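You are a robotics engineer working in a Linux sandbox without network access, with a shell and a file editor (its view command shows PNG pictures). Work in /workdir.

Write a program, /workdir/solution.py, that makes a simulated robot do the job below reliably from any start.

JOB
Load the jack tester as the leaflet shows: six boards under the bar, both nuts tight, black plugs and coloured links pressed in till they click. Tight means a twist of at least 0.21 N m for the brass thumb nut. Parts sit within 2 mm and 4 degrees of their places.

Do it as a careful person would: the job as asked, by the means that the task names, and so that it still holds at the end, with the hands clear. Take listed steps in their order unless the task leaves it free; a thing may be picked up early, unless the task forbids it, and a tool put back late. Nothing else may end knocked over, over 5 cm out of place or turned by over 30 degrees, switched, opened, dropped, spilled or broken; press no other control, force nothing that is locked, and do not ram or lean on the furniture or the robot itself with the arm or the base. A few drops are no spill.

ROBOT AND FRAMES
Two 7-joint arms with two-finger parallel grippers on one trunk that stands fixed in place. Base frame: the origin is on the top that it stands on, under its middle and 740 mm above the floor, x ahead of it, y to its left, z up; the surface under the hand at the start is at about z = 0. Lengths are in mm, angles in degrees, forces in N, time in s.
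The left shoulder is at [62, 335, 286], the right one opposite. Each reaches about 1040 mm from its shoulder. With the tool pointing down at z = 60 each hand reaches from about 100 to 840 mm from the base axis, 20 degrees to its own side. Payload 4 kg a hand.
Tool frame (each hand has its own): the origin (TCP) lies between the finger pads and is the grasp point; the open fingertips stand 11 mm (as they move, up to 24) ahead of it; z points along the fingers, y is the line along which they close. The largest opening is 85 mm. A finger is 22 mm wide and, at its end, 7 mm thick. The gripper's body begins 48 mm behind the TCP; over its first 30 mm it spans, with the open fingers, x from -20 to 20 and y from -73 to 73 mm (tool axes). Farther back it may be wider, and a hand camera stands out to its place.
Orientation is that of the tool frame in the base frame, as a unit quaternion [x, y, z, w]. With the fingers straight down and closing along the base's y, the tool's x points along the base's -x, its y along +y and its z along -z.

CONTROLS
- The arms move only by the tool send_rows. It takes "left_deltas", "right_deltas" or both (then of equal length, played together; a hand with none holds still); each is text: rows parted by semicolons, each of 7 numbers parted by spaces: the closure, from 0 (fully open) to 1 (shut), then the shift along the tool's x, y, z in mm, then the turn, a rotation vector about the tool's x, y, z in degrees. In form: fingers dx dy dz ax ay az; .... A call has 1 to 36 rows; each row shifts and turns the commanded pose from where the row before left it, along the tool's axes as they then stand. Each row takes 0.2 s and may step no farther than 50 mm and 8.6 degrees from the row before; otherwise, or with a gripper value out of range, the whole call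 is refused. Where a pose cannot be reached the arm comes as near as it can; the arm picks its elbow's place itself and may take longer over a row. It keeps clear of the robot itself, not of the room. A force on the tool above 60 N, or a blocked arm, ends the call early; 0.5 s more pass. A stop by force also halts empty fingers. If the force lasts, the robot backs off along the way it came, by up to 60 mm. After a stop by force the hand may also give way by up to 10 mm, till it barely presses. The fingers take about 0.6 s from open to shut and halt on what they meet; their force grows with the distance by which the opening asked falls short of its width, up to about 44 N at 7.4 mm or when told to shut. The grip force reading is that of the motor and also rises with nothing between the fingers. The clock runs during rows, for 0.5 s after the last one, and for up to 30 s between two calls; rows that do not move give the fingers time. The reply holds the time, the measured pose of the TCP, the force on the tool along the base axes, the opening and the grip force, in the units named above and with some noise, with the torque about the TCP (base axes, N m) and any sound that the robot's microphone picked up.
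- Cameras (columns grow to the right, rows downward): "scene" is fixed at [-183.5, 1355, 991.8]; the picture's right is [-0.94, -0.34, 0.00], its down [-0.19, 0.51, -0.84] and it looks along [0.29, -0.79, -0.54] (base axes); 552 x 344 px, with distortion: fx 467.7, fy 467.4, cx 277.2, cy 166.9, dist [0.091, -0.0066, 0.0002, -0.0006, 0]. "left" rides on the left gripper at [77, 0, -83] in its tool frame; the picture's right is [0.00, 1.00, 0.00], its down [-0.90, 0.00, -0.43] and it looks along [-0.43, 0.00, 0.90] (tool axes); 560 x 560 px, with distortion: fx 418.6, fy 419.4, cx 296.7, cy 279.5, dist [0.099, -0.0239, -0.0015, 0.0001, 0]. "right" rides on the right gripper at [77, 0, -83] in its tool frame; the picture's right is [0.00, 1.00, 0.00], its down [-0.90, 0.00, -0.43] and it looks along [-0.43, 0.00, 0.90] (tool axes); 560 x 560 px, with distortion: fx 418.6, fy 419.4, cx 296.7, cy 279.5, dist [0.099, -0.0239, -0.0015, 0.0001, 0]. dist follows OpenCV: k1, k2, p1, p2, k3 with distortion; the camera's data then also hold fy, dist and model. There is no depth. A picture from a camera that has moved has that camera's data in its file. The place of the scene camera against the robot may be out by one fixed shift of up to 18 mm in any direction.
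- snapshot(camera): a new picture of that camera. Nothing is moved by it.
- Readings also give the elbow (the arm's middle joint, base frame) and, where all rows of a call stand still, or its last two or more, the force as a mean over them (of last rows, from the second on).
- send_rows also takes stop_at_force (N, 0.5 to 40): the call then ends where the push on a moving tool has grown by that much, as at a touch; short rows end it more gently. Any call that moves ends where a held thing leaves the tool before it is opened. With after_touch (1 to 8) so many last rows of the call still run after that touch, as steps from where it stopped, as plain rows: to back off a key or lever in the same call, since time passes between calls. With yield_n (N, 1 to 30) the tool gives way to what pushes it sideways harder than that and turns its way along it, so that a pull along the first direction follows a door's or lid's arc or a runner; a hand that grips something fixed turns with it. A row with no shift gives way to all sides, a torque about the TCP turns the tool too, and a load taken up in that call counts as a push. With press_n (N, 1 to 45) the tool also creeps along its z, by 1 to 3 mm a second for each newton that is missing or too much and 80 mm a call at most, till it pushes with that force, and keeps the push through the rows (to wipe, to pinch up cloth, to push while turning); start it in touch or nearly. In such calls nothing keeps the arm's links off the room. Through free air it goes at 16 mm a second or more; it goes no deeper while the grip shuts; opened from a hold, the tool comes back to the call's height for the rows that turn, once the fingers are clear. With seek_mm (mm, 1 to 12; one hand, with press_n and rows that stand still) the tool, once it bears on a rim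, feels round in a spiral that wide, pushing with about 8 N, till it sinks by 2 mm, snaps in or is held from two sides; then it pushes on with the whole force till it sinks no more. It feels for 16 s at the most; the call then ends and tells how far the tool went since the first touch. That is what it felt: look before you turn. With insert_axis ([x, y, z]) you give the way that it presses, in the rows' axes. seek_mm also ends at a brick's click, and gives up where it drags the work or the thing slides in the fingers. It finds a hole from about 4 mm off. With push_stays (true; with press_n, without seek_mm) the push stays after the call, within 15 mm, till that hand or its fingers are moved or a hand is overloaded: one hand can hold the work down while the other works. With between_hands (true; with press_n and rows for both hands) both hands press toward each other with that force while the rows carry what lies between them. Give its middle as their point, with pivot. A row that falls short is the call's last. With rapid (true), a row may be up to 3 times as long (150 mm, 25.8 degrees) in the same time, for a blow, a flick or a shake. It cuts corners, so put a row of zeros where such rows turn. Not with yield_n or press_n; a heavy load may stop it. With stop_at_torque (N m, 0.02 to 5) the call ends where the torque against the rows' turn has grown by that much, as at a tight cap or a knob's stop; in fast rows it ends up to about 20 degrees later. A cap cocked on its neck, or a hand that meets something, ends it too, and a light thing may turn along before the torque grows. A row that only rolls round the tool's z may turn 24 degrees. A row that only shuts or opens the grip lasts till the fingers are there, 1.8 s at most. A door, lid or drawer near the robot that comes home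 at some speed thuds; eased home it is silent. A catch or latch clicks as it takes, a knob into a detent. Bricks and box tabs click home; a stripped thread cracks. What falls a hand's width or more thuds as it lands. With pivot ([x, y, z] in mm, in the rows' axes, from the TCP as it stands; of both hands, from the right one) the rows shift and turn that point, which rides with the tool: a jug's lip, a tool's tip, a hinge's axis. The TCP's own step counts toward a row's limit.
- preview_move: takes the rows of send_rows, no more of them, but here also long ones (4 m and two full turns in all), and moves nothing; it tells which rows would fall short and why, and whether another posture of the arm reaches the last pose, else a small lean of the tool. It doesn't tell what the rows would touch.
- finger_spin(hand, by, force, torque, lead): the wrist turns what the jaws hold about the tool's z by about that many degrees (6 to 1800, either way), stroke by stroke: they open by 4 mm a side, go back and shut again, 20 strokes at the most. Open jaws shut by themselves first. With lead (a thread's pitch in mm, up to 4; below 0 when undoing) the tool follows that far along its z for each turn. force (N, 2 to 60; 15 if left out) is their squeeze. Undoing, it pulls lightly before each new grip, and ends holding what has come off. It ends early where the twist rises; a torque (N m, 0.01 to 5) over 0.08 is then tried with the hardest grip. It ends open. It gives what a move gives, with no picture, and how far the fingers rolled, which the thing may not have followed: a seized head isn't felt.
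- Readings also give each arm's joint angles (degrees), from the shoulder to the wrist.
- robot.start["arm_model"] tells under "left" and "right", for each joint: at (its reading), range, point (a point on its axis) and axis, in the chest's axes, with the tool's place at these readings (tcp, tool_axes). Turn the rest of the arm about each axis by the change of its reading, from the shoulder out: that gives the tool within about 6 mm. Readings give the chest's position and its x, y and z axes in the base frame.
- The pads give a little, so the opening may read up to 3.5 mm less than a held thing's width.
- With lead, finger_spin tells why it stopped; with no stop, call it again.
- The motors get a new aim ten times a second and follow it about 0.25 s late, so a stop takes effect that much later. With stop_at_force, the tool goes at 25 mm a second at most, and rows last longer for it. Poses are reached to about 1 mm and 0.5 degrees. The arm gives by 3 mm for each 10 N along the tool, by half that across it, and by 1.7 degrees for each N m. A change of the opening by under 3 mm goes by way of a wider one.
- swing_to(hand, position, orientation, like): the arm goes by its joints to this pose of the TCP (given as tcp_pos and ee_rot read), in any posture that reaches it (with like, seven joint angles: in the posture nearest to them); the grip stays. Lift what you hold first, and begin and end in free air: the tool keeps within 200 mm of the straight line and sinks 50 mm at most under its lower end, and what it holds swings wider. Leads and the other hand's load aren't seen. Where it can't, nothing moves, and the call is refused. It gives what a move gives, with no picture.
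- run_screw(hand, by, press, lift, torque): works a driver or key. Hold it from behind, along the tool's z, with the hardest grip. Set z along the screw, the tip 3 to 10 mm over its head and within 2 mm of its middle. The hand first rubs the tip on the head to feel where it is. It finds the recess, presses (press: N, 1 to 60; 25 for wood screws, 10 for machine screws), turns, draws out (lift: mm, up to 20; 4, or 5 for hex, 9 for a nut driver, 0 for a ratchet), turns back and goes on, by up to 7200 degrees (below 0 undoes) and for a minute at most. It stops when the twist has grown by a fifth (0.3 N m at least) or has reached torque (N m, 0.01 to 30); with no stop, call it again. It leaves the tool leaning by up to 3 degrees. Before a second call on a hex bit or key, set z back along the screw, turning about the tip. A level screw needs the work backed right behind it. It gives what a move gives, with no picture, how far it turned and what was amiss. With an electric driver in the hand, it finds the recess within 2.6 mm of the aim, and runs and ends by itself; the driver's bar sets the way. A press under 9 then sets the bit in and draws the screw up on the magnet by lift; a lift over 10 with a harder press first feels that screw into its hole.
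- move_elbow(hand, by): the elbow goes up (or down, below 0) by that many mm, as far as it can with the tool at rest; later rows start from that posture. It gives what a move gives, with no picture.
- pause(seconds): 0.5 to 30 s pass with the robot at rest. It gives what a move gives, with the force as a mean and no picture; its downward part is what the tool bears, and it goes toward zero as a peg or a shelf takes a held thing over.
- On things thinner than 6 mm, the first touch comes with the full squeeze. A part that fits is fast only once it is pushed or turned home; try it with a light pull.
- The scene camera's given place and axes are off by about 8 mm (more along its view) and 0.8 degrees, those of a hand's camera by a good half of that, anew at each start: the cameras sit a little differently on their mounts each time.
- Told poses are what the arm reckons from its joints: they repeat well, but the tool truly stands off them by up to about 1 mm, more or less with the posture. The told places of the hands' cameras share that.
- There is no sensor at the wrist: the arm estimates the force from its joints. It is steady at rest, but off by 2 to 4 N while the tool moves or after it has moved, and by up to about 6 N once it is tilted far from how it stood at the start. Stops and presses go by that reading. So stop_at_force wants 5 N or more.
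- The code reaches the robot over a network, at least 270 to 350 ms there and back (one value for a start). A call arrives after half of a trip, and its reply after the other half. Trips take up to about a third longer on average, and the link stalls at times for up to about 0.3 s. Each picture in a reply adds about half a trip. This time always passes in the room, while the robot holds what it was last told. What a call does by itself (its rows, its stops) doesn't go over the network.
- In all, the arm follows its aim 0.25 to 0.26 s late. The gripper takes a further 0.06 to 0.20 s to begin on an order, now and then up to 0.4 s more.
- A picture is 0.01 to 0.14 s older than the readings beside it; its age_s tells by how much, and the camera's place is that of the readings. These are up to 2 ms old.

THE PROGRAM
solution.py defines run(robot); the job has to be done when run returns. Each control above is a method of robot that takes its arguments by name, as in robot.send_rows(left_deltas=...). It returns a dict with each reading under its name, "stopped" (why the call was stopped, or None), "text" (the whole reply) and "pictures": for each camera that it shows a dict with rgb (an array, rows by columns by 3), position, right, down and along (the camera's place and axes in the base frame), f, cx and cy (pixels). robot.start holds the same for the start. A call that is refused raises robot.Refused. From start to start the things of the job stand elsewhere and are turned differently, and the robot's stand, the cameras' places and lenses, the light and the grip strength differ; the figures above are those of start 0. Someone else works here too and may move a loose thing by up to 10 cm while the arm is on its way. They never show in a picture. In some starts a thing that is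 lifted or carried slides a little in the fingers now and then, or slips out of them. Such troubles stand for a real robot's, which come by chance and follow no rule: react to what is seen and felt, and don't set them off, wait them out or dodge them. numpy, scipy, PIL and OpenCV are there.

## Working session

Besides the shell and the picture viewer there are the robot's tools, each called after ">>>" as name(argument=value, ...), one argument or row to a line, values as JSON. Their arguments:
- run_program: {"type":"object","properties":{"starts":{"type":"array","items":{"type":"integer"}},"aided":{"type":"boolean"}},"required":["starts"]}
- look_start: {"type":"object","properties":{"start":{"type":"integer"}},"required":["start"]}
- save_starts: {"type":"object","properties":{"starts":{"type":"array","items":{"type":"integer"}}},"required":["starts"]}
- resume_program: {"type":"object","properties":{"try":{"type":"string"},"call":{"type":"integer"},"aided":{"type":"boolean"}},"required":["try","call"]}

Start 0 reads:
time: 0.0
left_tcp_pos: [362.2, 101.4, 350.8]
left_ee_rot: [-0.001, 1.0, 0.0, 0.0]
left_force: [0.0, 0.0, 0.0]
left_torque: [0.0, 0.0, 0.0]
left_finger_gap: 85.1
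left_grasp_force: 0.1
left_joint angles: [20.3, 10.3, -20.3, 87.7, 3.6, 82.6, 139.2]
left_elbow: [130.0, 309.7, 699.9]
right_tcp_pos: [459.9, -289.8, 334.5]
right_ee_rot: [0.0, 1.0, 0.001, 0.001]
right_force: [0.0, 0.0, 0.0]
right_torque: [0.0, 0.0, 0.0]
right_finger_gap: 85.1
right_grasp_force: 0.0
right_joint angles: [-42.9, 33.2, -82.8, 85.6, 32.9, 89.7, 141.4]
right_elbow: [217.0, -490.9, 642.0]
chest position: [-0.1, 0.1, 286.0]
chest axes: [[1.0, 0.0004, 0.0], [-0.0004, 1.0, 0.0], [0.0, 0.0, 1.0]]
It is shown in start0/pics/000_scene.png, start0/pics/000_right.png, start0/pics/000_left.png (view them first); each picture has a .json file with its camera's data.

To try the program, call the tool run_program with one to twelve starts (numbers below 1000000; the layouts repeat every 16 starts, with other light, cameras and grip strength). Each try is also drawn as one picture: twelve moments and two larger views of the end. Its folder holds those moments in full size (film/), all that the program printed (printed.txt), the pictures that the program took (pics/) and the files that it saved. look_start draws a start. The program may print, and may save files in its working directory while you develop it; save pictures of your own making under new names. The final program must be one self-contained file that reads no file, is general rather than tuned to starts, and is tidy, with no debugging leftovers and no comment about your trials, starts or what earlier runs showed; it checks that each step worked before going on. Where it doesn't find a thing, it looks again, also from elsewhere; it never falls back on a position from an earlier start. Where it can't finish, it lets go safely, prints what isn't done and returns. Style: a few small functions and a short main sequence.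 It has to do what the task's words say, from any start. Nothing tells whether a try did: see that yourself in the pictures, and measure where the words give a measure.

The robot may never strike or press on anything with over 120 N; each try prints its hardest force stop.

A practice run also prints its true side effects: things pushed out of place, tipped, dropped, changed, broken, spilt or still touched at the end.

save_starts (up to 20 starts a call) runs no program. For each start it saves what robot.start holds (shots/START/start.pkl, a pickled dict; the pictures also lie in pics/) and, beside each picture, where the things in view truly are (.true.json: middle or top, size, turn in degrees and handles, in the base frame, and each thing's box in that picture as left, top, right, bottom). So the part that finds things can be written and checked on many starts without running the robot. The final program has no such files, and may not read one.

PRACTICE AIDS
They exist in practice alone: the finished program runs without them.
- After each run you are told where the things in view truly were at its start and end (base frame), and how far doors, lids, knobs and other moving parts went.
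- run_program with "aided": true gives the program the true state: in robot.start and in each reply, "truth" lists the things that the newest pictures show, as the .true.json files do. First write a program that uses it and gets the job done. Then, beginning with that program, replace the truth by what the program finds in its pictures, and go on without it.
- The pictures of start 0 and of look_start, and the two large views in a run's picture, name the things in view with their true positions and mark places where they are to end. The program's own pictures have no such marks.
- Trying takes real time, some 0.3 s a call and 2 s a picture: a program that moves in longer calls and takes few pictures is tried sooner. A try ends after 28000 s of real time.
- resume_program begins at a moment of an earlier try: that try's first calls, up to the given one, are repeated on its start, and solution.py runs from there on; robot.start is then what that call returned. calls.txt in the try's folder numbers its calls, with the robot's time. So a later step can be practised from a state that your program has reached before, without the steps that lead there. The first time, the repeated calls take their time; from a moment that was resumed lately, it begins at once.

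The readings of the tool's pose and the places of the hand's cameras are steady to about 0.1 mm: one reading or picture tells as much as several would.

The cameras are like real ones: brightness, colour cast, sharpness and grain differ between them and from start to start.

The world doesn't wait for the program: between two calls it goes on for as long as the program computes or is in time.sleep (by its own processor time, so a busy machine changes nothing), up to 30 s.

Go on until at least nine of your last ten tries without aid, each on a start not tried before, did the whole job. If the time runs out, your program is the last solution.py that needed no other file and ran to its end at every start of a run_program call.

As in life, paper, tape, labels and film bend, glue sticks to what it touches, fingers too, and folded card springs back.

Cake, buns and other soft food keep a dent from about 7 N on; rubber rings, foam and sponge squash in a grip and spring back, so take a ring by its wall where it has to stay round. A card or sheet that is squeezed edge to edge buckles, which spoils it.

```bash
cd /workdir; ls -laR . | head -50; for f in start0/pics/*.json; do echo $f; cat $f; echo; done; nproc; free -g
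```

```text
.:
total 16
drwxr-xr-x  4 agent agent 4096 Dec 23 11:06 .
drwxr-xr-x 22 root  root  4096 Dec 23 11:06 ..
drwxr-xr-x  2 agent agent 4096 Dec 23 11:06 pics
drwxr-xr-x  3 agent agent 4096 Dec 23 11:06 start0

./pics:
total 8
drwxr-xr-x 2 agent agent 4096 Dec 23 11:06 .
drwxr-xr-x 4 agent agent 4096 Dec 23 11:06 ..

./start0:
total 12
drwxr-xr-x 3 agent agent 4096 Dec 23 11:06 .
drwxr-xr-x 4 agent agent 4096 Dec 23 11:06 ..
drwxr-xr-x 2 agent agent 4096 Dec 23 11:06 pics

./start0/pics:
total 1068
drwxr-xr-x 2 agent agent   4096 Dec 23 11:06 .
drwxr-xr-x 3 agent agent   4096 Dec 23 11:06 ..
-rw-r--r-- 1 agent agent    270 Jan  1  1970 000_left.json
-rw-r--r-- 1 agent agent 429669 Jan  1  1970 000_left.png
-rw-r--r-- 1 agent agent    268 Jan  1  1970 000_right.json
-rw-r--r-- 1 agent agent 367910 Jan  1  1970 000_right.png
-rw-r--r-- 1 agent agent    276 Jan  1  1970 000_scene.json
-rw-r--r-- 1 agent agent 272032 Jan  1  1970 000_scene.png
start0/pics/000_left.json
{"position": [285.9, 101.5, 433.3], "right": [-0.0001, 1.0, -0.001], "down": [0.9027, 0.0005, 0.4303], "along": [0.4304, -0.001, -0.9027], "f": 418.6, "cx": 296.7, "cy": 279.5, "fy": 419.4, "dist": [0.099, -0.0239, -0.0015, 0.0001, 0], "model": "radial", "age_s": 0.094}
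start0/pics/000_right.json
{"position": [382.0, -289.4, 418.0], "right": [0.0003, 1.0, 0.0008], "down": [0.9023, -0.0006, 0.431], "along": [0.431, 0.0005, -0.9023], "f": 418.6, "cx": 296.7, "cy": 279.5, "fy": 419.4, "dist": [0.099, -0.0239, -0.0015, 0.0001, 0], "model": "radial", "age_s": 0.09}
start0/pics/000_scene.json
{"position": [-183.5, 1355.0, 991.8], "right": [-0.9403, -0.3403, 0.0], "down": [-0.1854, 0.5124, -0.8385], "along": [0.2853, -0.7885, -0.5449], "f": 467.7, "cx": 277.2, "cy": 166.9, "fy": 467.4, "dist": [0.091, -0.0066, 0.0002, -0.0006, 0], "model": "radial", "age_s": 0.078}
2
               total        used        free      shared  buff/cache   available
Mem:               3           0           3           0           0           3
Swap:              0           0           0
```

View /workdir/start0/pics/000_scene.png

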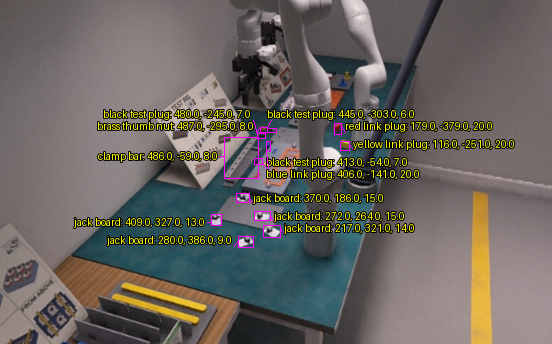

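View /workdir/start0/pics/000_right.png

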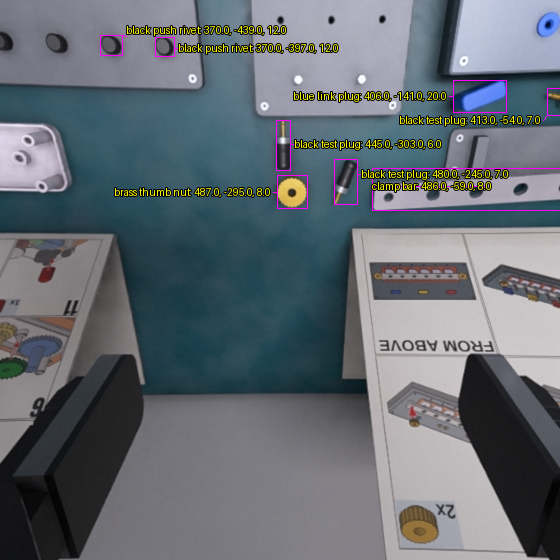

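View /workdir/start0/pics/000_left.png

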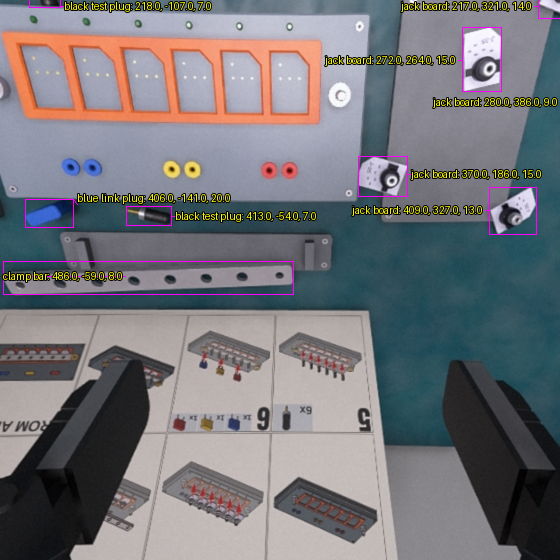

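>>> save_starts(
  starts=[0,1,2,3,4,5,6,7,8,9,10,11,12,13,14,15],
)

```text
shots/0: start.pkl, pics/000_scene.true.json, pics/000_right.true.json, pics/000_left.true.json
shots/1: start.pkl, pics/000_scene.true.json, pics/000_right.true.json, pics/000_left.true.json
shots/2: start.pkl, pics/000_scene.true.json, pics/000_right.true.json, pics/000_left.true.json
shots/3: start.pkl, pics/000_scene.true.json, pics/000_right.true.json, pics/000_left.true.json
shots/4: start.pkl, pics/000_scene.true.json, pics/000_right.true.json, pics/000_left.true.json
shots/5: start.pkl, pics/000_scene.true.json, pics/000_right.true.json, pics/000_left.true.json
shots/6: start.pkl, pics/000_scene.true.json, pics/000_right.true.json, pics/000_left.true.json
shots/7: start.pkl, pics/000_scene.true.json, pics/000_right.true.json, pics/000_left.true.json
shots/8: start.pkl, pics/000_scene.true.json, pics/000_right.true.json, pics/000_left.true.json
shots/9: start.pkl, pics/000_scene.true.json, pics/000_right.true.json, pics/000_left.true.json
shots/10: start.pkl, pics/000_scene.true.json, pics/000_right.true.json, pics/000_left.true.json
shots/11: start.pkl, pics/000_scene.true.json, pics/000_right.true.json, pics/000_left.true.json
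shots/12: start.pkl, pics/000_scene.true.json, pics/000_right.true.json, pics/000_left.true.json
shots/13: start.pkl, pics/000_scene.true.json, pics/000_right.true.json, pics/000_left.true.json
shots/14: start.pkl, pics/000_scene.true.json, pics/000_right.true.json, pics/000_left.true.json
shots/15: start.pkl, pics/000_scene.true.json, pics/000_right.true.json, pics/000_left.true.json
```

```bash
cd /workdir; ls shots/0 shots/0/pics; for f in shots/0/pics/*.true.json; do echo $f; cat $f; echo; done; python3 -c "
import pickle
d=pickle.load(open('shots/0/start.pkl','rb'))
for k,v in d.items():
    if k!='pictures': print(k,':',v)
for k,v in d['pictures'].items():
    print(k,{a:(b if a!='rgb' else b.shape) for a,b in v.items()})
"; python3 -V; pip list 2>/dev/null
```

```text
shots/0:
pics
start.pkl

shots/0/pics:
000_left.json
000_left.png
000_left.true.json
000_right.json
000_right.png
000_right.true.json
000_scene.json
000_scene.png
000_scene.true.json
shots/0/pics/000_left.true.json
{"time_s": 0.0, "things": [{"name": "jack board", "centre": [370.0, 186.0, 15.0], "size": [30.0, 44.0, 19.0], "yaw": -15.0, "tilt": 0, "foot_top_z": [6.0, 25.0], "box": [358, 156, 407, 196]}, {"name": "jack board", "centre": [272.0, 264.0, 15.0], "size": [30.0, 44.0, 19.0], "yaw": -79.0, "tilt": 0, "foot_top_z": [6.0, 25.0], "box": [462, 27, 501, 91]}, {"name": "jack board", "centre": [217.0, 321.0, 14.0], "size": [30.0, 44.0, 19.0], "yaw": -106.0, "tilt": 13, "foot_top_z": [-1.0, 28.0], "box": [538, -28, 587, 18]}, {"name": "jack board", "centre": [409.0, 327.0, 13.0], "size": [30.0, 44.0, 19.0], "yaw": -152.0, "tilt": 11, "foot_top_z": [-1.0, 28.0], "box": [489, 187, 536, 234]}, {"name": "jack board", "centre": [280.0, 386.0, 9.0], "size": [30.0, 44.0, 19.0], "yaw": 135.0, "tilt": 0, "foot_top_z":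 [0.0, 19.0], "box": [589, 51, 600, 75]}, {"name": "clamp bar", "centre": [486.0, -59.0, 8.0], "size": [312.0, 26.0, 8.0], "yaw": -87.0, "tilt": 10, "foot_top_z": [0.0, 15.0], "box": [3, 261, 293, 294]}, {"name": "brass thumb nut", "centre": [487.0, -295.0, 8.0], "size": [28.0, 28.0, 15.0], "yaw": 119.0, "tilt": 0, "foot_top_z": [0.0, 15.0]}, {"name": "black test plug", "centre": [445.0, -303.0, 6.0], "size": [13.0, 13.0, 43.0], "yaw": 90.0, "tilt": 90, "foot_top_z": [-2.0, 14.0]}, {"name": "black test plug", "centre": [480.0, -245.0, 7.0], "size": [13.0, 13.0, 43.0], "yaw": -110.0, "tilt": 90, "foot_top_z": [0.0, 13.0]}, {"name": "black test plug", "centre": [218.0, -107.0, 7.0], "size": [13.0, 13.0, 43.0], "yaw": 100.0, "tilt": 90, "foot_top_z": [0.0, 13.0], "box": [29, -27, 60, 7]}, {"name": "black test plug", "centre": [413.0, -54.0, 7.0], "size": [13.0, 13.0, 43.0], "yaw": 167.0, "tilt": 90, "foot_top_z": [0.0, 13.0], "box": [126, 206, 171, 225]}, {"name": "red link plug", "centre": [179.0, -379.0, 20.0], "size": [33.0, 13.0, 39.0], "yaw": 61.0, "tilt": 0, "foot_top_z": [0.0, 39.0]}, {"name": "yellow link plug", "centre": [116.0, -251.0, 20.0], "size": [33.0, 13.0, 39.0], "yaw": -9.0, "tilt": 0, "foot_top_z": [0.0, 39.0]}, {"name": "blue link plug", "centre": [406.0, -141.0, 20.0], "size": [33.0, 13.0, 39.0], "yaw": 110.0, "tilt": 0, "foot_top_z": [0.0, 39.0], "box": [25, 199, 73, 227]}, {"name": "black push rivet", "centre": [370.0, -397.0, 12.0], "size": [13.0, 13.0, 19.0], "yaw": -90.0, "tilt": 0, "foot_top_z": [2.0, 21.0]}, {"name": "black push rivet", "centre": [370.0, -439.0, 12.0], "size": [13.0, 13.0, 19.0], "yaw": -90.0, "tilt": 0, "foot_top_z": [2.0, 21.0]}]}
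shots/0/pics/000_right.true.json
{"time_s": 0.0, "things": [{"name": "jack board", "centre": [370.0, 186.0, 15.0], "size": [30.0, 44.0, 19.0], "yaw": -15.0, "tilt": 0, "foot_top_z": [6.0, 25.0]}, {"name": "jack board", "centre": [272.0, 264.0, 15.0], "size": [30.0, 44.0, 19.0], "yaw": -79.0, "tilt": 0, "foot_top_z": [6.0, 25.0]}, {"name": "jack board", "centre": [217.0, 321.0, 14.0], "size": [30.0, 44.0, 19.0], "yaw": -106.0, "tilt": 13, "foot_top_z": [-1.0, 28.0]}, {"name": "jack board", "centre": [409.0, 327.0, 13.0], "size": [30.0, 44.0, 19.0], "yaw": -152.0, "tilt": 11, "foot_top_z": [-1.0, 28.0]}, {"name": "jack board", "centre": [280.0, 386.0, 9.0], "size": [30.0, 44.0, 19.0], "yaw": 135.0, "tilt": 0, "foot_top_z": [0.0, 19.0]}, {"name": "clamp bar", "centre": [486.0, -59.0, 8.0], "size": [312.0, 26.0, 8.0], "yaw": -87.0, "tilt": 10, "foot_top_z": [0.0, 15.0], "box": [372, 168, 596, 210]}, {"name": "brass thumb nut", "centre": [487.0, -295.0, 8.0], "size": [28.0, 28.0, 15.0], "yaw": 119.0, "tilt": 0, "foot_top_z": [0.0, 15.0], "box": [277, 175, 307, 208]}, {"name": "black test plug", "centre": [445.0, -303.0, 6.0], "size": [13.0, 13.0, 43.0], "yaw": 90.0, "tilt": 90, "foot_top_z": [-2.0, 14.0], "box": [276, 120, 290, 170]}, {"name": "black test plug", "centre": [480.0, -245.0, 7.0], "size": [13.0, 13.0, 43.0], "yaw": -110.0, "tilt": 90, "foot_top_z": [0.0, 13.0], "box": [334, 159, 357, 204]}, {"name": "black test plug", "centre": [218.0, -107.0, 7.0], "size": [13.0, 13.0, 43.0], "yaw": 100.0, "tilt": 90, "foot_top_z": [0.0, 13.0]}, {"name": "black test plug", "centre": [413.0, -54.0, 7.0], "size": [13.0, 13.0, 43.0], "yaw": 167.0, "tilt": 90, "foot_top_z": [0.0, 13.0], "box": [547, 88, 599, 115]}, {"name": "red link plug", "centre": [179.0, -379.0, 20.0], "size": [33.0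, 13.0, 39.0], "yaw": 61.0, "tilt": 0, "foot_top_z": [0.0, 39.0]}, {"name": "yellow link plug", "centre": [116.0, -251.0, 20.0], "size": [33.0, 13.0, 39.0], "yaw": -9.0, "tilt": 0, "foot_top_z": [0.0, 39.0]}, {"name": "blue link plug", "centre": [406.0, -141.0, 20.0], "size": [33.0, 13.0, 39.0], "yaw": 110.0, "tilt": 0, "foot_top_z": [0.0, 39.0], "box": [453, 80, 506, 112]}, {"name": "black push rivet", "centre": [370.0, -397.0, 12.0], "size": [13.0, 13.0, 19.0], "yaw": -90.0, "tilt": 0, "foot_top_z": [2.0, 21.0], "box": [155, 37, 174, 56]}, {"name": "black push rivet", "centre": [370.0, -439.0, 12.0], "size": [13.0, 13.0, 19.0], "yaw": -90.0, "tilt": 0, "foot_top_z": [2.0, 21.0], "box": [100, 35, 122, 55]}]}
shots/0/pics/000_scene.true.json
{"time_s": 0.0, "things": [{"name": "jack board", "centre": [370.0, 186.0, 15.0], "size": [30.0, 44.0, 19.0], "yaw": -15.0, "tilt": 0, "foot_top_z": [6.0, 25.0], "box": [236, 193, 249, 202]}, {"name": "jack board", "centre": [272.0, 264.0, 15.0], "size": [30.0, 44.0, 19.0], "yaw": -79.0, "tilt": 0, "foot_top_z": [6.0, 25.0], "box": [254, 211, 270, 220]}, {"name": "jack board", "centre": [217.0, 321.0, 14.0], "size": [30.0, 44.0, 19.0], "yaw": -106.0, "tilt": 13, "foot_top_z": [-1.0, 28.0], "box": [263, 225, 280, 237]}, {"name": "jack board", "centre": [409.0, 327.0, 13.0], "size": [30.0, 44.0, 19.0], "yaw": -152.0, "tilt": 11, "foot_top_z": [-1.0, 28.0], "box": [211, 214, 221, 225]}, {"name": "jack board", "centre": [280.0, 386.0, 9.0], "size": [30.0, 44.0, 19.0], "yaw": 135.0, "tilt": 0, "foot_top_z": [0.0, 19.0], "box": [238, 236, 253, 247]}, {"name": "clamp bar", "centre": [486.0, -59.0, 8.0], "size": [312.0, 26.0, 8.0], "yaw": -87.0, "tilt": 10, "foot_top_z": [0.0, 15.0], "box": [224, 137, 258, 178]}, {"name": "brass thumb nut",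 "centre": [487.0, -295.0, 8.0], "size": [28.0, 28.0, 15.0], "yaw": 119.0, "tilt": 0, "foot_top_z": [0.0, 15.0], "box": [260, 127, 267, 132]}, {"name": "black test plug", "centre": [445.0, -303.0, 6.0], "size": [13.0, 13.0, 43.0], "yaw": 90.0, "tilt": 90, "foot_top_z": [-2.0, 14.0], "box": [267, 128, 276, 132]}, {"name": "black test plug", "centre": [480.0, -245.0, 7.0], "size": [13.0, 13.0, 43.0], "yaw": -110.0, "tilt": 90, "foot_top_z": [0.0, 13.0], "box": [257, 133, 265, 138]}, {"name": "black test plug", "centre": [218.0, -107.0, 7.0], "size": [13.0, 13.0, 43.0], "yaw": 100.0, "tilt": 90, "foot_top_z": [0.0, 13.0]}, {"name": "black test plug", "centre": [413.0, -54.0, 7.0], "size": [13.0, 13.0, 43.0], "yaw": 167.0, "tilt": 90, "foot_top_z": [0.0, 13.0], "box": [254, 158, 262, 164]}, {"name": "red link plug", "centre": [179.0, -379.0, 20.0], "size": [33.0, 13.0, 39.0], "yaw": 61.0, "tilt": 0, "foot_top_z": [0.0, 39.0], "box": [334, 123, 341, 134]}, {"name": "yellow link plug", "centre": [116.0, -251.0, 20.0], "size": [33.0, 13.0, 39.0], "yaw": -9.0, "tilt": 0, "foot_top_z": [0.0, 39.0], "box": [340, 141, 349, 150]}, {"name": "blue link plug", "centre": [406.0, -141.0, 20.0], "size": [33.0, 13.0, 39.0], "yaw": 110.0, "tilt": 0, "foot_top_z": [0.0, 39.0], "box": [266, 141, 270, 151]}, {"name": "black push rivet", "centre": [370.0, -397.0, 12.0], "size": [13.0, 13.0, 19.0], "yaw": -90.0, "tilt": 0, "foot_top_z": [2.0, 21.0]}, {"name": "black push rivet", "centre": [370.0, -439.0, 12.0], "size": [13.0, 13.0, 19.0], "yaw": -90.0, "tilt": 0, "foot_top_z": [2.0, 21.0]}]}
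stopped : None
text : time: 0.0
left_tcp_pos: [362.2, 101.4, 350.8]
left_ee_rot: [-0.001, 1.0, 0.0, 0.0]
left_force: [0.0, 0.0, 0.0]
left_torque: [0.0, 0.0, 0.0]
left_finger_gap: 85.1
left_grasp_force: 0.1
left_joint angles: [20.3, 10.3, -20.3, 87.7, 3.6, 82.6, 139.2]
left_elbow: [130.0, 309.7, 699.9]
right_tcp_pos: [459.9, -289.8, 334.5]
right_ee_rot: [0.0, 1.0, 0.001, 0.001]
right_force: [0.0, 0.0, 0.0]
right_torque: [0.0, 0.0, 0.0]
right_finger_gap: 85.1
right_grasp_force: 0.0
right_joint angles: [-42.9, 33.2, -82.8, 85.6, 32.9, 89.7, 141.4]
right_elbow: [217.0, -490.9, 642.0]
chest position: [-0.1, 0.1, 286.0]
chest axes: [[1.0, 0.0004, 0.0], [-0.0004, 1.0, 0.0], [0.0, 0.0, 1.0]]
time : 0.0
left_tcp_pos : [362.2, 101.4, 350.8]
left_ee_rot : [-0.001, 1.0, 0.0, 0.0]
left_force : [0.0, 0.0, 0.0]
left_torque : [0.0, 0.0, 0.0]
left_finger_gap : 85.1
left_grasp_force : 0.1
left_joint angles : [20.3, 10.3, -20.3, 87.7, 3.6, 82.6, 139.2]
left_elbow : [130.0, 309.7, 699.9]
right_tcp_pos : [459.9, -289.8, 334.5]
right_ee_rot : [0.0, 1.0, 0.001, 0.001]
right_force : [0.0, 0.0, 0.0]
right_torque : [0.0, 0.0, 0.0]
right_finger_gap : 85.1
right_grasp_force : 0.0
right_joint angles : [-42.9, 33.2, -82.8, 85.6, 32.9, 89.7, 141.4]
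right_elbow : [217.0, -490.9, 642.0]
chest position : [-0.1, 0.1, 286.0]
chest axes : [[1.0, 0.0004, 0.0], [-0.0004, 1.0, 0.0], [0.0, 0.0, 1.0]]
arm_model : {'left': {'at': [20.27, 10.29, -20.34, 87.72, 3.59, 82.59, 139.17], 'range': [[-175.0, 175.0], [-126.0, 126.0], [-175.0, 175.0], [2.0, 145.0], [-175.0, 175.0], [-117.0, 117.0], [-175.0, 175.0]], 'point': [[60.0, 330.0, -128.3], [61.9, 335.0, 0.0], [99.3, 328.0, 207.0], [130.5, 310.1, 414.4], [282.9, 170.3, 388.1], [362.3, 101.6, 374.5], [362.3, 101.3, 207.0]], 'axis': [[0.0, 0.0, -1.0], [0.3464, 0.9381, 0.0], [0.1676, -0.0619, 0.9839], [0.6457, 0.7611, -0.0621], [0.7511, -0.6477, -0.1283], [0.653, 0.7573, -0.0001], [0.0005, -0.0005, -1.0]], 'slides': [False, False, False, False, False, False, False], 'tcp': [362.4, 101.3, 65.0], 'tool_axes': [[-1.0, -0.001, -0.0005], [-0.001, 1.0, -0.0005], [0.0005, -0.0005, -1.0]]}, 'right': {'at': [-42.89, 33.15, -82.78, 85.55, 32.85, 89.7, 141.39], 'range': [[-175.0, 175.0], [-126.0, 126.0], [-175.0, 175.0], [2.0, 145.0], [-175.0, 175.0], [-117.0, 117.0], [-175.0, 175.0]], 'point': [[60.0, -330.0, -128.3], [56.3, -333.9, 0.0], [136.3, -416.9, 176.2], [217.3, -491.0, 355.8], [376.7, -356.7, 358.5], [459.4, -290.4, 358.1], [459.5, -290.1, 190.6]], 'axis': [[0.0, 0.0, 1.0], [0.6806, 0.7327, 0.0], [-0.4007, 0.3722, -0.8372], [-0.523, 0.6574, 0.5425], [-0.7811, -0.6244, 0.0036], [-0.6244, 0.7811, 0.0], [-0.0013, -0.0011, 1.0]], 'slides': [False, False, False, False, False, False, False], 'tcp': [459.7, -290.0, 48.6], 'tool_axes': [[-1.0, -0.0005, -0.0013], [-0.0005, 1.0, 0.0011], [0.0013, 0.0011, -1.0]]}}
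scene {'position': array([-183.5, 1355. ,  991.8]), 'right': array([-0.9403, -0.3403,  0.    ]), 'down': array([-0.1854,  0.5124, -0.8385]), 'along': array([ 0.2853, -0.7885, -0.5449]), 'f': 467.7, 'cx': 277.2, 'cy': 166.9, 'fy': 467.4, 'dist': array([ 0.091 , -0.0066,  0.0002, -0.0006,  0.    ]), 'model': 'radial', 'age_s': 0.078, 'rgb': (344, 552, 3)}
right {'position': array([ 382. , -289.4,  418. ]), 'right': array([3.e-04, 1.e+00, 8.e-04]), 'down': array([ 9.023e-01, -6.000e-04,  4.310e-01]), 'along': array([ 4.310e-01,  5.000e-04, -9.023e-01]), 'f': 418.6, 'cx': 296.7, 'cy': 279.5, 'fy': 419.4, 'dist': array([ 0.099 , -0.0239, -0.0015,  0.0001,  0.    ]), 'model': 'radial', 'age_s': 0.09, 'rgb': (560, 560, 3)}
left {'position': array([285.9, 101.5, 433.3]), 'right': array([-1.e-04,  1.e+00, -1.e-03]), 'down': array([9.027e-01, 5.000e-04, 4.303e-01]), 'along': array([ 0.4304, -0.001 , -0.9027]), 'f': 418.6, 'cx': 296.7, 'cy': 279.5, 'fy': 419.4, 'dist': array([ 0.099 , -0.0239, -0.0015,  0.0001,  0.    ]), 'model': 'radial', 'age_s': 0.094, 'rgb': (560, 560, 3)}
Python 3.13.15
```

```bash
cd /workdir; mkdir -p dev view; cat > dev/mont.py <<'E'
import pickle, numpy as np, cv2, sys
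def load(s): return pickle.load(open(f'/workdir/shots/{s}/start.pkl','rb'))
for g in range(4):
    rows=[]
    for s in range(4*g,4*g+4):
        d=load(s)
        sc=cv2.resize(d['pictures']['scene']['rgb'],(899,560),interpolation=cv2.INTER_CUBIC)
        r=np.hstack([sc,d['pictures']['left']['rgb'][::-1,::-1],d['pictures']['right']['rgb'][::-1,::-1]]).copy()
        cv2.putText(r,str(s),(10,30),0,1,(255,255,0),2)
        rows.append(r)
    cv2.imwrite(f'/workdir/view/m{g}.jpg',np.vstack(rows)[:,:,::-1])
E
python3 dev/mont.py; python3 -c "
import cv2, numpy, scipy; print(cv2.__version__, numpy.__version__, scipy.__version__)
import matplotlib
"; python3 - <<'E'
import json
for s in range(16):
    d=json.load(open(f'/workdir/shots/{s}/pics/000_scene.true.json'))
    print('---',s)
    for t in d['things']:
        print('  ',t['name'],[int(v) for v in t['centre']],t['yaw'],t['tilt'],t['foot_top_z'], {k:v for k,v in t.items() if k not in ('name','centre','size','yaw','tilt','foot_top_z','box')} or '')
    if s==3: break
E
```

```text
4.12.0 2.3.5 1.16.1
--- 0
   jack board [370, 186, 15] -15.0 0 [6.0, 25.0] 
   jack board [272, 264, 15] -79.0 0 [6.0, 25.0] 
   jack board [217, 321, 14] -106.0 13 [-1.0, 28.0] 
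   jack board [409, 327, 13] -152.0 11 [-1.0, 28.0] 
   jack board [280, 386, 9] 135.0 0 [0.0, 19.0] 
   clamp bar [486, -59, 8] -87.0 10 [0.0, 15.0] 
   brass thumb nut [487, -295, 8] 119.0 0 [0.0, 15.0] 
   black test plug [445, -303, 6] 90.0 90 [-2.0, 14.0] 
   black test plug [480, -245, 7] -110.0 90 [0.0, 13.0] 
   black test plug [218, -107, 7] 100.0 90 [0.0, 13.0] 
   black test plug [413, -54, 7] 167.0 90 [0.0, 13.0] 
   red link plug [179, -379, 20] 61.0 0 [0.0, 39.0] 
   yellow link plug [116, -251, 20] -9.0 0 [0.0, 39.0] 
   blue link plug [406, -141, 20] 110.0 0 [0.0, 39.0] 
   black push rivet [370, -397, 12] -90.0 0 [2.0, 21.0] 
   black push rivet [370, -439, 12] -90.0 0 [2.0, 21.0] 
--- 1
   jack board [473, 268, 9] -154.0 0 [0.0, 19.0] 
   jack board [258, 270, 15] 169.0 0 [6.0, 25.0] 
   jack board [431, 386, 9] 109.0 0 [0.0, 19.0] 
   jack board [172, 105, 9] 166.0 0 [0.0, 19.0] 
   jack board [71, 153, 9] -20.0 0 [0.0, 19.0] 
   jack board [479, 200, 9] 3.0 0 [0.0, 19.0] 
   clamp bar [455, -5, 21] -90.0 0 [17.0, 25.0] 
   brass thumb nut [168, -131, 8] 55.0 0 [0.0, 15.0] 
   brass thumb nut [183, -330, 8] 147.0 0 [0.0, 15.0] 
   black test plug [494, -79, 8] -93.0 78 [-3.0, 19.0] 
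   black test plug [152, -6, 7] -111.0 90 [0.0, 13.0] 
   black test plug [210, -192, 7] -105.0 90 [0.0, 13.0] 
   black test plug [449, -277, 6] 1.0 90 [-2.0, 14.0] 
   black test plug [480, -239, 7] -73.0 90 [0.0, 13.0] 
   black test plug [439, -192, 7] -122.0 90 [0.0, 13.0] 
   red link plug [100, -253, 20] -134.0 0 [0.0, 39.0] 
--- 2
   jack board [300, 306, 15] 147.0 0 [6.0, 25.0] 
   jack board [482, 316, 9] -180.0 0 [0.0, 19.0] 
   jack board [483, 468, 9] 70.0 0 [0.0, 19.0] 
   jack board [435, 382, 13] -26.0 9 [0.0, 26.0] 
   jack board [383, 508, 9] -171.0 0 [0.0, 19.0] 
   clamp bar [455, 95, 21] -90.0 0 [17.0, 25.0] 
   brass thumb nut [409, -22, 8] -48.0 0 [0.0, 15.0] 
   brass thumb nut [408, 105, 8] 117.0 0 [0.0, 15.0] 
   black test plug [436, -241, 6] -135.0 90 [-2.0, 14.0] 
   black test plug [135, -78, 7] -61.0 90 [0.0, 13.0] 
   black test plug [446, -100, 7] 38.0 90 [0.0, 13.0] 
   black test plug [532, -175, 7] -155.0 90 [0.0, 13.0] 
   black test plug [118, 5, 7] 67.0 90 [0.0, 13.0] 
   black test plug [278, -249, 6] -91.0 90 [-3.0, 16.0] 
   red link plug [408, -74, 7] 0.0 90 [0.0, 13.0] 
   yellow link plug [461, -295, 20] 140.0 0 [0.0, 39.0] 
--- 3
   jack board [367, 367, 9] 149.0 0 [0.0, 19.0] 
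   jack board [442, 347, 9] -3.0 0 [0.0, 19.0] 
   jack board [282, 254, 15] 23.0 0 [6.0, 25.0] 
   jack board [174, 150, 9] 161.0 0 [0.0, 19.0] 
   jack board [358, 237, 15] 136.0 0 [6.0, 25.0] 
   jack board [444, 197, 9] -53.0 0 [0.0, 19.0] 
   clamp bar [455, -5, 21] -90.0 0 [17.0, 25.0] 
   brass thumb nut [427, -336, 8] -110.0 0 [0.0, 15.0] 
   brass thumb nut [459, -260, 8] 142.0 0 [0.0, 15.0] 
   black test plug [511, -201, 7] -138.0 90 [0.0, 13.0] 
   black test plug [127, -52, 7] 147.0 90 [0.0, 13.0] 
   black test plug [263, -187, 18] 89.0 36 [-3.0, 39.0] 
   black test plug [368, -187, 14] -65.0 50 [-6.0, 34.0] 
   black test plug [202, -103, 7] -32.0 90 [0.0, 13.0] 
   red link plug [75, -109, 20] -22.0 0 [0.0, 39.0] 
   yellow link plug [201, 69, 20] 156.0 0 [0.0, 39.0] Traceback (most recent call last):
  File "<string>", line 3, in <module>
    import matplotlib
ModuleNotFoundError: No module named 'matplotlib'
```

View /workdir/view/m0.jpg

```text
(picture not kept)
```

View /workdir/view/m1.jpg

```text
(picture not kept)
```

```bash
cd /workdir; python3 - <<'E'
import json
ab={'jack board':'B','clamp bar':'BAR','brass thumb nut':'N','black test plug':'P','red link plug':'R','yellow link plug':'Y','blue link plug':'Bl'}
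import pickle
for s in range(16):
    d=json.load(open(f'/workdir/shots/{s}/pics/000_scene.true.json'))
    st=pickle.load(open(f'/workdir/shots/{s}/start.pkl','rb'))
    o=[]
    for t in d['things']:
        if t['name'] in ab:
            o.append(f"{ab[t['name']]}({','.join(str(int(v)) for v in t['centre'])}"+(f" t{t['tilt']}" if t['tilt'] not in (0,90) or (t['tilt']==90 and ab[t['name']]!='P') or (t['tilt']==0 and ab[t['name']]=='P') else '')+(f" y{t['yaw']}" if ab[t['name']]=='BAR' else '')+")")
    print(s,' '.join(o), st['chest position'], st['left_tcp_pos'], st['right_tcp_pos'])
E
```

```text
0 B(370,186,15) B(272,264,15) B(217,321,14 t13) B(409,327,13 t11) B(280,386,9) BAR(486,-59,8 t10 y-87.0) N(487,-295,8) P(445,-303,6) P(480,-245,7) P(218,-107,7) P(413,-54,7) R(179,-379,20) Y(116,-251,20) Bl(406,-141,20) [-0.1, 0.1, 286.0] [362.2, 101.4, 350.8] [459.9, -289.8, 334.5]
1 B(473,268,9) B(258,270,15) B(431,386,9) B(172,105,9) B(71,153,9) B(479,200,9) BAR(455,-5,21 y-90.0) N(168,-131,8) N(183,-330,8) P(494,-79,8 t78) P(152,-6,7) P(210,-192,7) P(449,-277,6) P(480,-239,7) P(439,-192,7) R(100,-253,20) [-0.0, -0.1, 285.7] [459.6, 16.1, 372.2] [472.3, -395.0, 311.2]
2 B(300,306,15) B(482,316,9) B(483,468,9) B(435,382,13 t9) B(383,508,9) BAR(455,95,21 y-90.0) N(409,-22,8) N(408,105,8) P(436,-241,6) P(135,-78,7) P(446,-100,7) P(532,-175,7) P(118,5,7) P(278,-249,6) R(408,-74,7 t90) Y(461,-295,20) [-0.1, 0.1, 285.7] [390.8, 243.6, 362.9] [367.8, -77.9, 346.6]
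3 B(367,367,9) B(442,347,9) B(282,254,15) B(174,150,9) B(358,237,15) B(444,197,9) BAR(455,-5,21 y-90.0) N(427,-336,8) N(459,-260,8) P(511,-201,7) P(127,-52,7) P(263,-187,18 t36) P(368,-187,14 t50) P(202,-103,7) R(75,-109,20) Y(201,69,20) [0.1, -0.2, 285.8] [453.1, 298.8, 293.6] [430.8, -161.8, 266.8]
4 B(126,191,9) B(252,307,9) B(284,149,15) B(192,-4,9) B(422,46,12 t10) B(480,110,9) BAR(483,-160,12 t49 y88.0) N(192,-359,8) N(443,-381,8) P(209,-88,7) P(177,-445,7) P(296,-286,14 t51) P(442,-302,6) P(130,-134,7) P(544,-359,7) Y(409,-481,15 t107) [-0.0, -0.0, 285.9] [541.4, -48.9, 291.3] [435.2, -515.9, 265.1]
5 B(380,382,9) B(313,182,14 t12) B(364,252,15) B(169,397,9) B(476,258,9) B(61,182,9) BAR(455,-5,21 y-90.0) N(411,53,8) N(435,-299,8) P(161,-164,7) P(491,-255,7) P(125,-100,7) P(225,-156,7) P(72,-189,7) P(330,-336,7) R(198,-81,20) [0.2, 0.0, 285.7] [433.6, 153.5, 323.4] [435.0, -148.1, 319.2]
6 B(386,369,9) B(295,356,9) B(86,205,9) B(480,223,9) B(473,294,9) BAR(455,-5,21 y-90.0) N(205,-119,8) N(175,-316,8) P(186,-399,7) P(238,-190,7) P(160,68,7) P(156,-269,7) P(362,-336,7) P(399,-134,7) R(441,-246,7 t90) Y(502,-20,20) [-0.1, -0.2, 285.8] [483.9, 247.1, 313.9] [431.7, -159.8, 365.7]
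7 B(376,328,13 t10) B(137,103,9) B(152,257,9) B(478,269,9) B(408,146,9) B(272,203,15) BAR(455,-5,21 y-90.0) N(210,-202,11 t43) P(496,-71,7) P(131,-99,7) P(500,-298,7) P(383,-185,7) P(161,30,7) Y(491,-206,20) Bl(404,-341,16 t107) [0.0, -0.1, 285.9] [431.5, 159.1, 297.1] [472.9, -268.5, 284.2]
8 B(211,-21,9) B(327,144,15) B(53,172,9) B(475,151,9) BAR(455,-105,21 y-90.0) N(434,-411,8) N(202,-407,8) P(215,-183,7) P(161,-356,7) P(517,-391,7) P(277,-290,6) P(348,-440,7) P(279,-457,7) R(444,-307,7 t90) Y(210,-489,20) Bl(499,-177,20) [-0.0, 0.1, 285.9] [459.0, -29.3, 372.6] [377.7, -500.3, 332.9]
9 B(292,206,15) B(190,293,9) B(165,-90,9) B(100,37,9) B(116,167,9) B(386,223,14 t13) BAR(463,110,15 t4 y94.0) N(195,-143,8) N(456,-195,13) P(376,-286,18 t36) P(108,-450,7) P(540,-365,7) P(584,-398,7) P(75,-226,7) P(479,-426,7) R(151,-231,20) [0.0, 0.1, 285.6] [456.2, 60.9, 372.6] [440.7, -318.2, 271.9]
10 B(412,406,9) B(228,347,9) B(187,23,9) B(68,85,9) B(511,234,9) B(168,108,9) BAR(455,-5,21 y-90.0) N(434,-357,8) N(295,-238,25) P(255,-348,6) P(186,-79,7) P(354,-362,6) P(185,-138,7) P(348,-186,18 t35) P(217,-282,24 t3) R(163,-291,20) [-0.0, 0.1, 285.8] [406.7, 214.3, 368.9] [488.5, -237.2, 301.2]
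11 B(401,620,14 t15) B(329,486,14 t21) B(325,697,9) B(182,363,9) B(90,646,9) B(111,488,9) BAR(485,133,7 t13 y-89.0) N(442,-60,8) N(175,-16,8) P(225,189,7) P(260,-3,25 t1) P(278,115,7) P(442,126,6) P(414,258,8 t79) R(194,61,7 t90) Y(155,191,20) [-0.1, 0.0, 285.8] [355.4, 512.7, 358.7] [373.6, 41.3, 331.7]
12 B(225,93,15) B(108,193,9) B(122,58,9) B(25,-142,9) B(134,-56,9) B(439,66,9) BAR(405,-155,21 y-90.0) N(149,-375,8) N(447,-114,8) P(402,-404,7) P(143,-142,7) P(437,-474,7) P(443,-155,7) P(-21,-316,7) R(415,-351,20) Y(164,-189,20) [-0.0, 0.1, 285.9] [538.7, 74.0, 314.1] [435.5, -324.9, 272.9]
13 B(361,681,15) B(222,547,9) B(325,815,9) B(262,724,14 t11) B(416,786,9) BAR(455,395,21 y-90.0) N(280,215,14 t90) N(191,120,8) P(509,72,7) P(373,213,14 t51) P(111,166,7) P(616,194,7) P(230,18,18) P(565,128,7) R(362,50,20) Y(404,254,20) [0.0, 0.1, 285.9] [367.7, 537.9, 325.7] [376.0, 2.0, 268.2]
14 B(172,901,9) B(127,660,9) B(438,887,9) B(141,725,9) B(464,734,9) B(295,750,15) BAR(455,495,21 y-90.0) N(209,219,11 t43) N(267,159,8) P(165,559,7) P(462,251,7) P(443,122,7) P(320,197,25 t0) R(105,439,20) Y(128,251,20) Bl(404,488,20) [0.1, 0.0, 285.8] [64.3, 801.4, 299.3] [370.2, 67.5, 242.1]
15 B(164,431,9) B(286,291,15) B(86,242,9) B(377,295,15) B(284,358,15) B(456,319,9) BAR(455,95,21 y-90.0) N(431,-198,11 t40) N(241,-250,8) P(443,-100,7) P(122,-253,7) P(124,12,7) P(190,140,7) P(199,-171,7) P(190,20,7) R(126,-172,20) [-0.1, -0.1, 285.8] [458.5, 426.9, 354.1] [453.9, -73.2, 345.8]
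```

```bash
cd /workdir; cat > dev/base.py <<'E'
import numpy as np, cv2, pickle, os, time
from scipy.spatial.transform import Rotation as Rot
DOWN=np.diag([-1.,1,-1])
def rz(a): return Rot.from_euler('z',a,degrees=True).as_matrix()
def ry(a): return Rot.from_euler('y',a,degrees=True).as_matrix()
def rx(a): return Rot.from_euler('x',a,degrees=True).as_matrix()
class Arm:
    def __init__(s,robot,side,st):
        s.r=robot; s.side=side; s.st=st; s.c=0.0
    def g(s,k): return np.array(s.st['last'][s.side+'_'+k])
    @property
    def p(s): return s.g('tcp_pos')
    @property
    def R(s): return Rot.from_quat(s.g('ee_rot')).as_matrix()
    def rows(s,rows,**k):
        t=';'.join(' '.join('%.4f'%v for v in r) for r in rows)
        r=s.r.send_rows(**{s.side+'_deltas':t},**k); s.st['last']=r; return r
    def plan(s,p,R=None,c=None,step=40,ang=8,hold=0):
        if c is not None: s.c=c
        p0,R0=s.p,s.R
        if R is None: R=R0
        p=np.array(p,float)
        rv=Rot.from_matrix(R0.T@R).as_rotvec()
        n=int(max(1,np.ceil(np.linalg.norm(p-p0)/step),np.ceil(np.degrees(np.linalg.norm(rv))/ang)))
        rows=[]
        for i in range(n):
            Ri=R0@Rot.from_rotvec(rv*i/n).as_matrix()
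            rows.append([s.c,*(Ri.T@(p-p0)/n),*np.degrees(rv/n)])
        return rows+[[s.c,0,0,0,0,0,0]]*hold
    def move(s,p,R=None,c=None,step=40,ang=8,hold=0,**k):
        rows=s.plan(p,R,c,step,ang,hold)
        for i in range(0,len(rows),36):
            r=s.rows(rows[i:i+36],**k)
            if r['stopped']: break
        return r
    def grip(s,c,n=1):
        s.c=c; return s.rows([[c,0,0,0,0,0,0]]*n)
    def snap(s,name=None):
        r=s.r.snapshot(camera=s.side)
        pic=r['pictures'][s.side]; pic['p']=s.p; pic['R']=s.R; pic['truth']=r.get('truth')
        if name: pickle.dump(pic,open(name+'.pkl','wb'))
        return pic,r
    def look(s,target,dist,yaw=0,pitch=0):
        """camera axis through target; pitch 0 = camera straight down"""
        R=rz(yaw)@DOWN@ry(25.5-pitch)
        al=R@np.array([-0.4305,0,0.9026])
        cam=np.array(target,float)-al*dist
        return s.move(cam-R@np.array([77,0,-83.]),R)
def arms(robot):
    st={'last':robot.start}
    return Arm(robot,'left',st),Arm(robot,'right',st)
E
cat > solution.py <<'E'
import sys,os,time
sys.path.insert(0,'/workdir/dev')
from base import *
def run(robot):
    print(os.getcwd(), os.listdir('.'))
    L,R=arms(robot)
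    t=time.time()
    r=L.look([300,0,25],400); print(r['text'], r.keys(), list(r['pictures']), time.time()-t); t=time.time()
    p,r=L.snap('a0'); print(r['text'], r.keys(), time.time()-t)
    print(r.get('truth'))
    for i,(tg,d,yaw,pitch) in enumerate([([300,80,25],190,0,0),([300,80,25],190,0,45),([272,264,10],150,0,15),([272,264,10],150,0,55),([272,264,10],150,-80,55),([413,-54,7],170,0,20),([406,-141,20],170,0,50),([480,50,10],190,0,30)]):
        r=L.look(tg,d,yaw,pitch); print(i,r['stopped'],r['time'],L.p,L.g('joint angles')); L.snap('b%d'%i)
    L.move(L.p+[-50,0,100])
    for i,tg in enumerate([[600,110,90],[600,-10,90],[600,-120,90],[650,-100,200],[650,60,200]]):
        r=L.look(tg,200,0,55); print(i,r['stopped'],L.p); L.snap('l%d'%i)
    L.move([350,250,300],DOWN)
    for i,(tg,d,yaw,pitch) in enumerate([([300,-280,10],400,0,0),([470,-280,7],170,0,10),([470,-280,7],170,0,50),([340,-280,10],220,0,45),([280,-150,25],170,60,55)]):
        r=R.look(tg,d,yaw,pitch); print(i,r['stopped'],r['time'],R.p,R.g('joint angles')); R.snap('r%d'%i)
E
```

```text
(no output)
```

>>> run_program(
  starts=[0],
  aided=true,
)

```text
start 0: the program ran to its end; ended at 49 s after 40 calls; force stops 0; side effects: none; picture: runs/002_start0/film.png
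truly, at the start (base frame, mm): jack board middle [370.0, 186.0, 15.0], turned -15.0 degrees; jack board middle [272.0, 264.0, 15.0], turned -79.0 degrees; jack board middle [217.0, 321.0, 14.0], turned -106.0 degrees; jack board middle [409.0, 327.0, 13.0], turned -152.0 degrees; jack board middle [280.0, 386.0, 9.0], turned 135.0 degrees; clamp bar middle [486.0, -59.0, 8.0], turned -87.0 degrees; brass thumb nut middle [487.0, -295.0, 8.0], turned 119.0 degrees; black test plug middle [445.0, -303.0, 6.0], turned 90.0 degrees; black test plug middle [480.0, -245.0, 7.0], turned -110.0 degrees; black test plug middle [218.0, -107.0, 7.0], turned 100.0 degrees; black test plug middle [413.0, -54.0, 7.0], turned 167.0 degrees; red link plug middle [179.0, -379.0, 20.0], turned 61.0 degrees; yellow link plug middle [116.0, -251.0, 20.0], turned -9.0 degrees; blue link plug middle [406.0, -141.0, 20.0], turned 110.0 degrees; black push rivet middle [370.0, -397.0, 12.0], turned -90.0 degrees; black push rivet middle [370.0, -439.0, 12.0], turned -90.0 degrees
truly, at the end (base frame, mm): jack board middle [370.0, 186.0, 15.0], turned -15.0 degrees; jack board middle [272.0, 264.0, 15.0], turned -79.0 degrees; jack board middle [217.0, 321.0, 14.0], turned -106.0 degrees; jack board middle [409.0, 327.0, 13.0], turned -152.0 degrees; jack board middle [280.0, 386.0, 9.0], turned 135.0 degrees; clamp bar middle [486.0, -59.0, 8.0], turned -87.0 degrees; brass thumb nut middle [487.0, -295.0, 8.0], turned 119.0 degrees; black test plug middle [445.0, -303.0, 6.0], turned 90.0 degrees; black test plug middle [480.0, -245.0, 7.0], turned -110.0 degrees; black test plug middle [413.0, -54.0, 7.0], turned 167.0 degrees; yellow link plug middle [116.0, -251.0, 20.0],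 turned -9.0 degrees; blue link plug middle [406.0, -141.0, 20.0], turned 110.0 degrees; white gear case middle [460.0, -585.0, 17.0], turned -90.0 degrees; leaflet middle [623.0, -24.0, 133.0], turned -90.0 degrees
, 'size': [312.0, 26.0, 8.0], 'yaw': -87.0, 'tilt': 10, 'foot_top_z': [0.0, 15.0]}, {'name': 'brass thumb nut', 'centre': [487.0, -295.0, 8.0], 'size': [28.0, 28.0, 15.0], 'yaw': 119.0, 'tilt': 0, 'foot_top_z': [0.0, 15.0]}, {'name': 'brass thumb nut', 'centre': [206.0, -203.0, 14.0], 'size': [28.0, 28.0, 15.0], 'yaw': 72.0, 'tilt': 90, 'foot_top_z': [-3.0, 30.0]}, {'name': 'black test plug', 'centre': [90.0, -46.0, 7.0], 'size': [13.0, 13.0, 43.0], 'yaw': -71.0, 'tilt': 90, 'foot_top_z': [0.0, 13.0]}, {'name': 'black test plug', 'centre': [91.0, -166.0, 7.0], 'size': [13.0, 13.0, 43.0], 'yaw': 153.0, 'tilt': 90, 'foot_top_z': [0.0, 13.0]}, {'name': 'black test plug', 'centre': [445.0, -303.0, 6.0], 'size': [13.0, 13.0, 43.0], 'yaw': 90.0, 'tilt': 90, 'foot_top_z': [-2.0, 14.0]}, {'name': 'black test plug', 'centre': [480.0, -245.0, 7.0], 'size': [13.0, 13.0, 43.0], 'yaw': -110.0, 'tilt': 90, 'foot_top_z': [0.0, 13.0]}, {'name': 'black test plug', 'centre': [218.0, -107.0, 7.0], 'size': [13.0, 13.0, 43.0], 'yaw': 100.0, 'tilt': 90, 'foot_top_z': [0.0, 13.0]}, {'name': 'black test plug', 'centre': [413.0, -54.0, 7.0], 'size': [13.0, 13.0, 43.0], 'yaw': 167.0, 'tilt': 90, 'foot_top_z': [0.0, 13.0]}, {'name': 'red link plug', 'centre': [179.0, -379.0, 20.0], 'size': [33.0, 13.0, 39.0], 'yaw': 61.0, 'tilt': 0, 'foot_top_z': [0.0, 39.0]}]
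0 None 4.0 [332.8  79.4 106.6] [ 17.7  40.9 -21.1  97.6  -1.9  64.4 144.4]
1 None 6.7 [265.6  79.9 106.8] [ 84.3  19.4  21.2 136.6  33.3  19.6  84.2]
2 None 9.4 [294.5 264.2  59.5] [  1.7  28.2 -14.1 132.8   7.9  29.9 158.1]
3 None 11.6 [284.6 264.1  60.8] [  3.7  23.  -17.1 144.8  33.1  13.9 128.6]
4 None 13.3 [284.1 264.4  60.5] [ -4.9  24.7 -27.5 144.9  46.4  16.1 115.9]
5 None 16.4 [424.2 -55.1  76.2] [ 24.2  52.6 -38.   80.8  29.   60.8 113.1]
6 None 18.4 [ 380.7 -139.    85.7] [ 56.4  45.1 -18.5  92.   52.1  48.   73.8]
7 None 20.9 [467.   49.2  97.7] [ 13.9  41.7 -35.2  97.1  34.7  48.4 115.7]
0 None [544.4 109.5 170. ]
1 None [545.3  -8.8 171.7]
2 None [ 542.4 -119.9  169.4]
3 None [ 594.1 -101.   280.7]
4 None [594.5  59.6 279.3]
0 None 38.6 [ 333.5 -279.9  302.3] [-39.8  37.1 -79.7  93.   19.7 100.  136. ]
1 None 41.5 [ 491.5 -278.6   72.3] [-25.9  60.9 -61.   88.7  44.9  76.4 136.3]
2 None 44.3 [ 444.5 -280.8   73.1] [-27.4  40.2 -53.9 139.1 109.4  38.9  63.4]
3 None 47.4 [ 390.8 -279.2   87. ] [-37.1  57.2 -85.5 144.9  96.8  68.2  67.4]
4 None 48.8 [ 390.5 -277.6   88.6] [-37.3  57.1 -85.8 145.   96.7  67.9  68.3]
```

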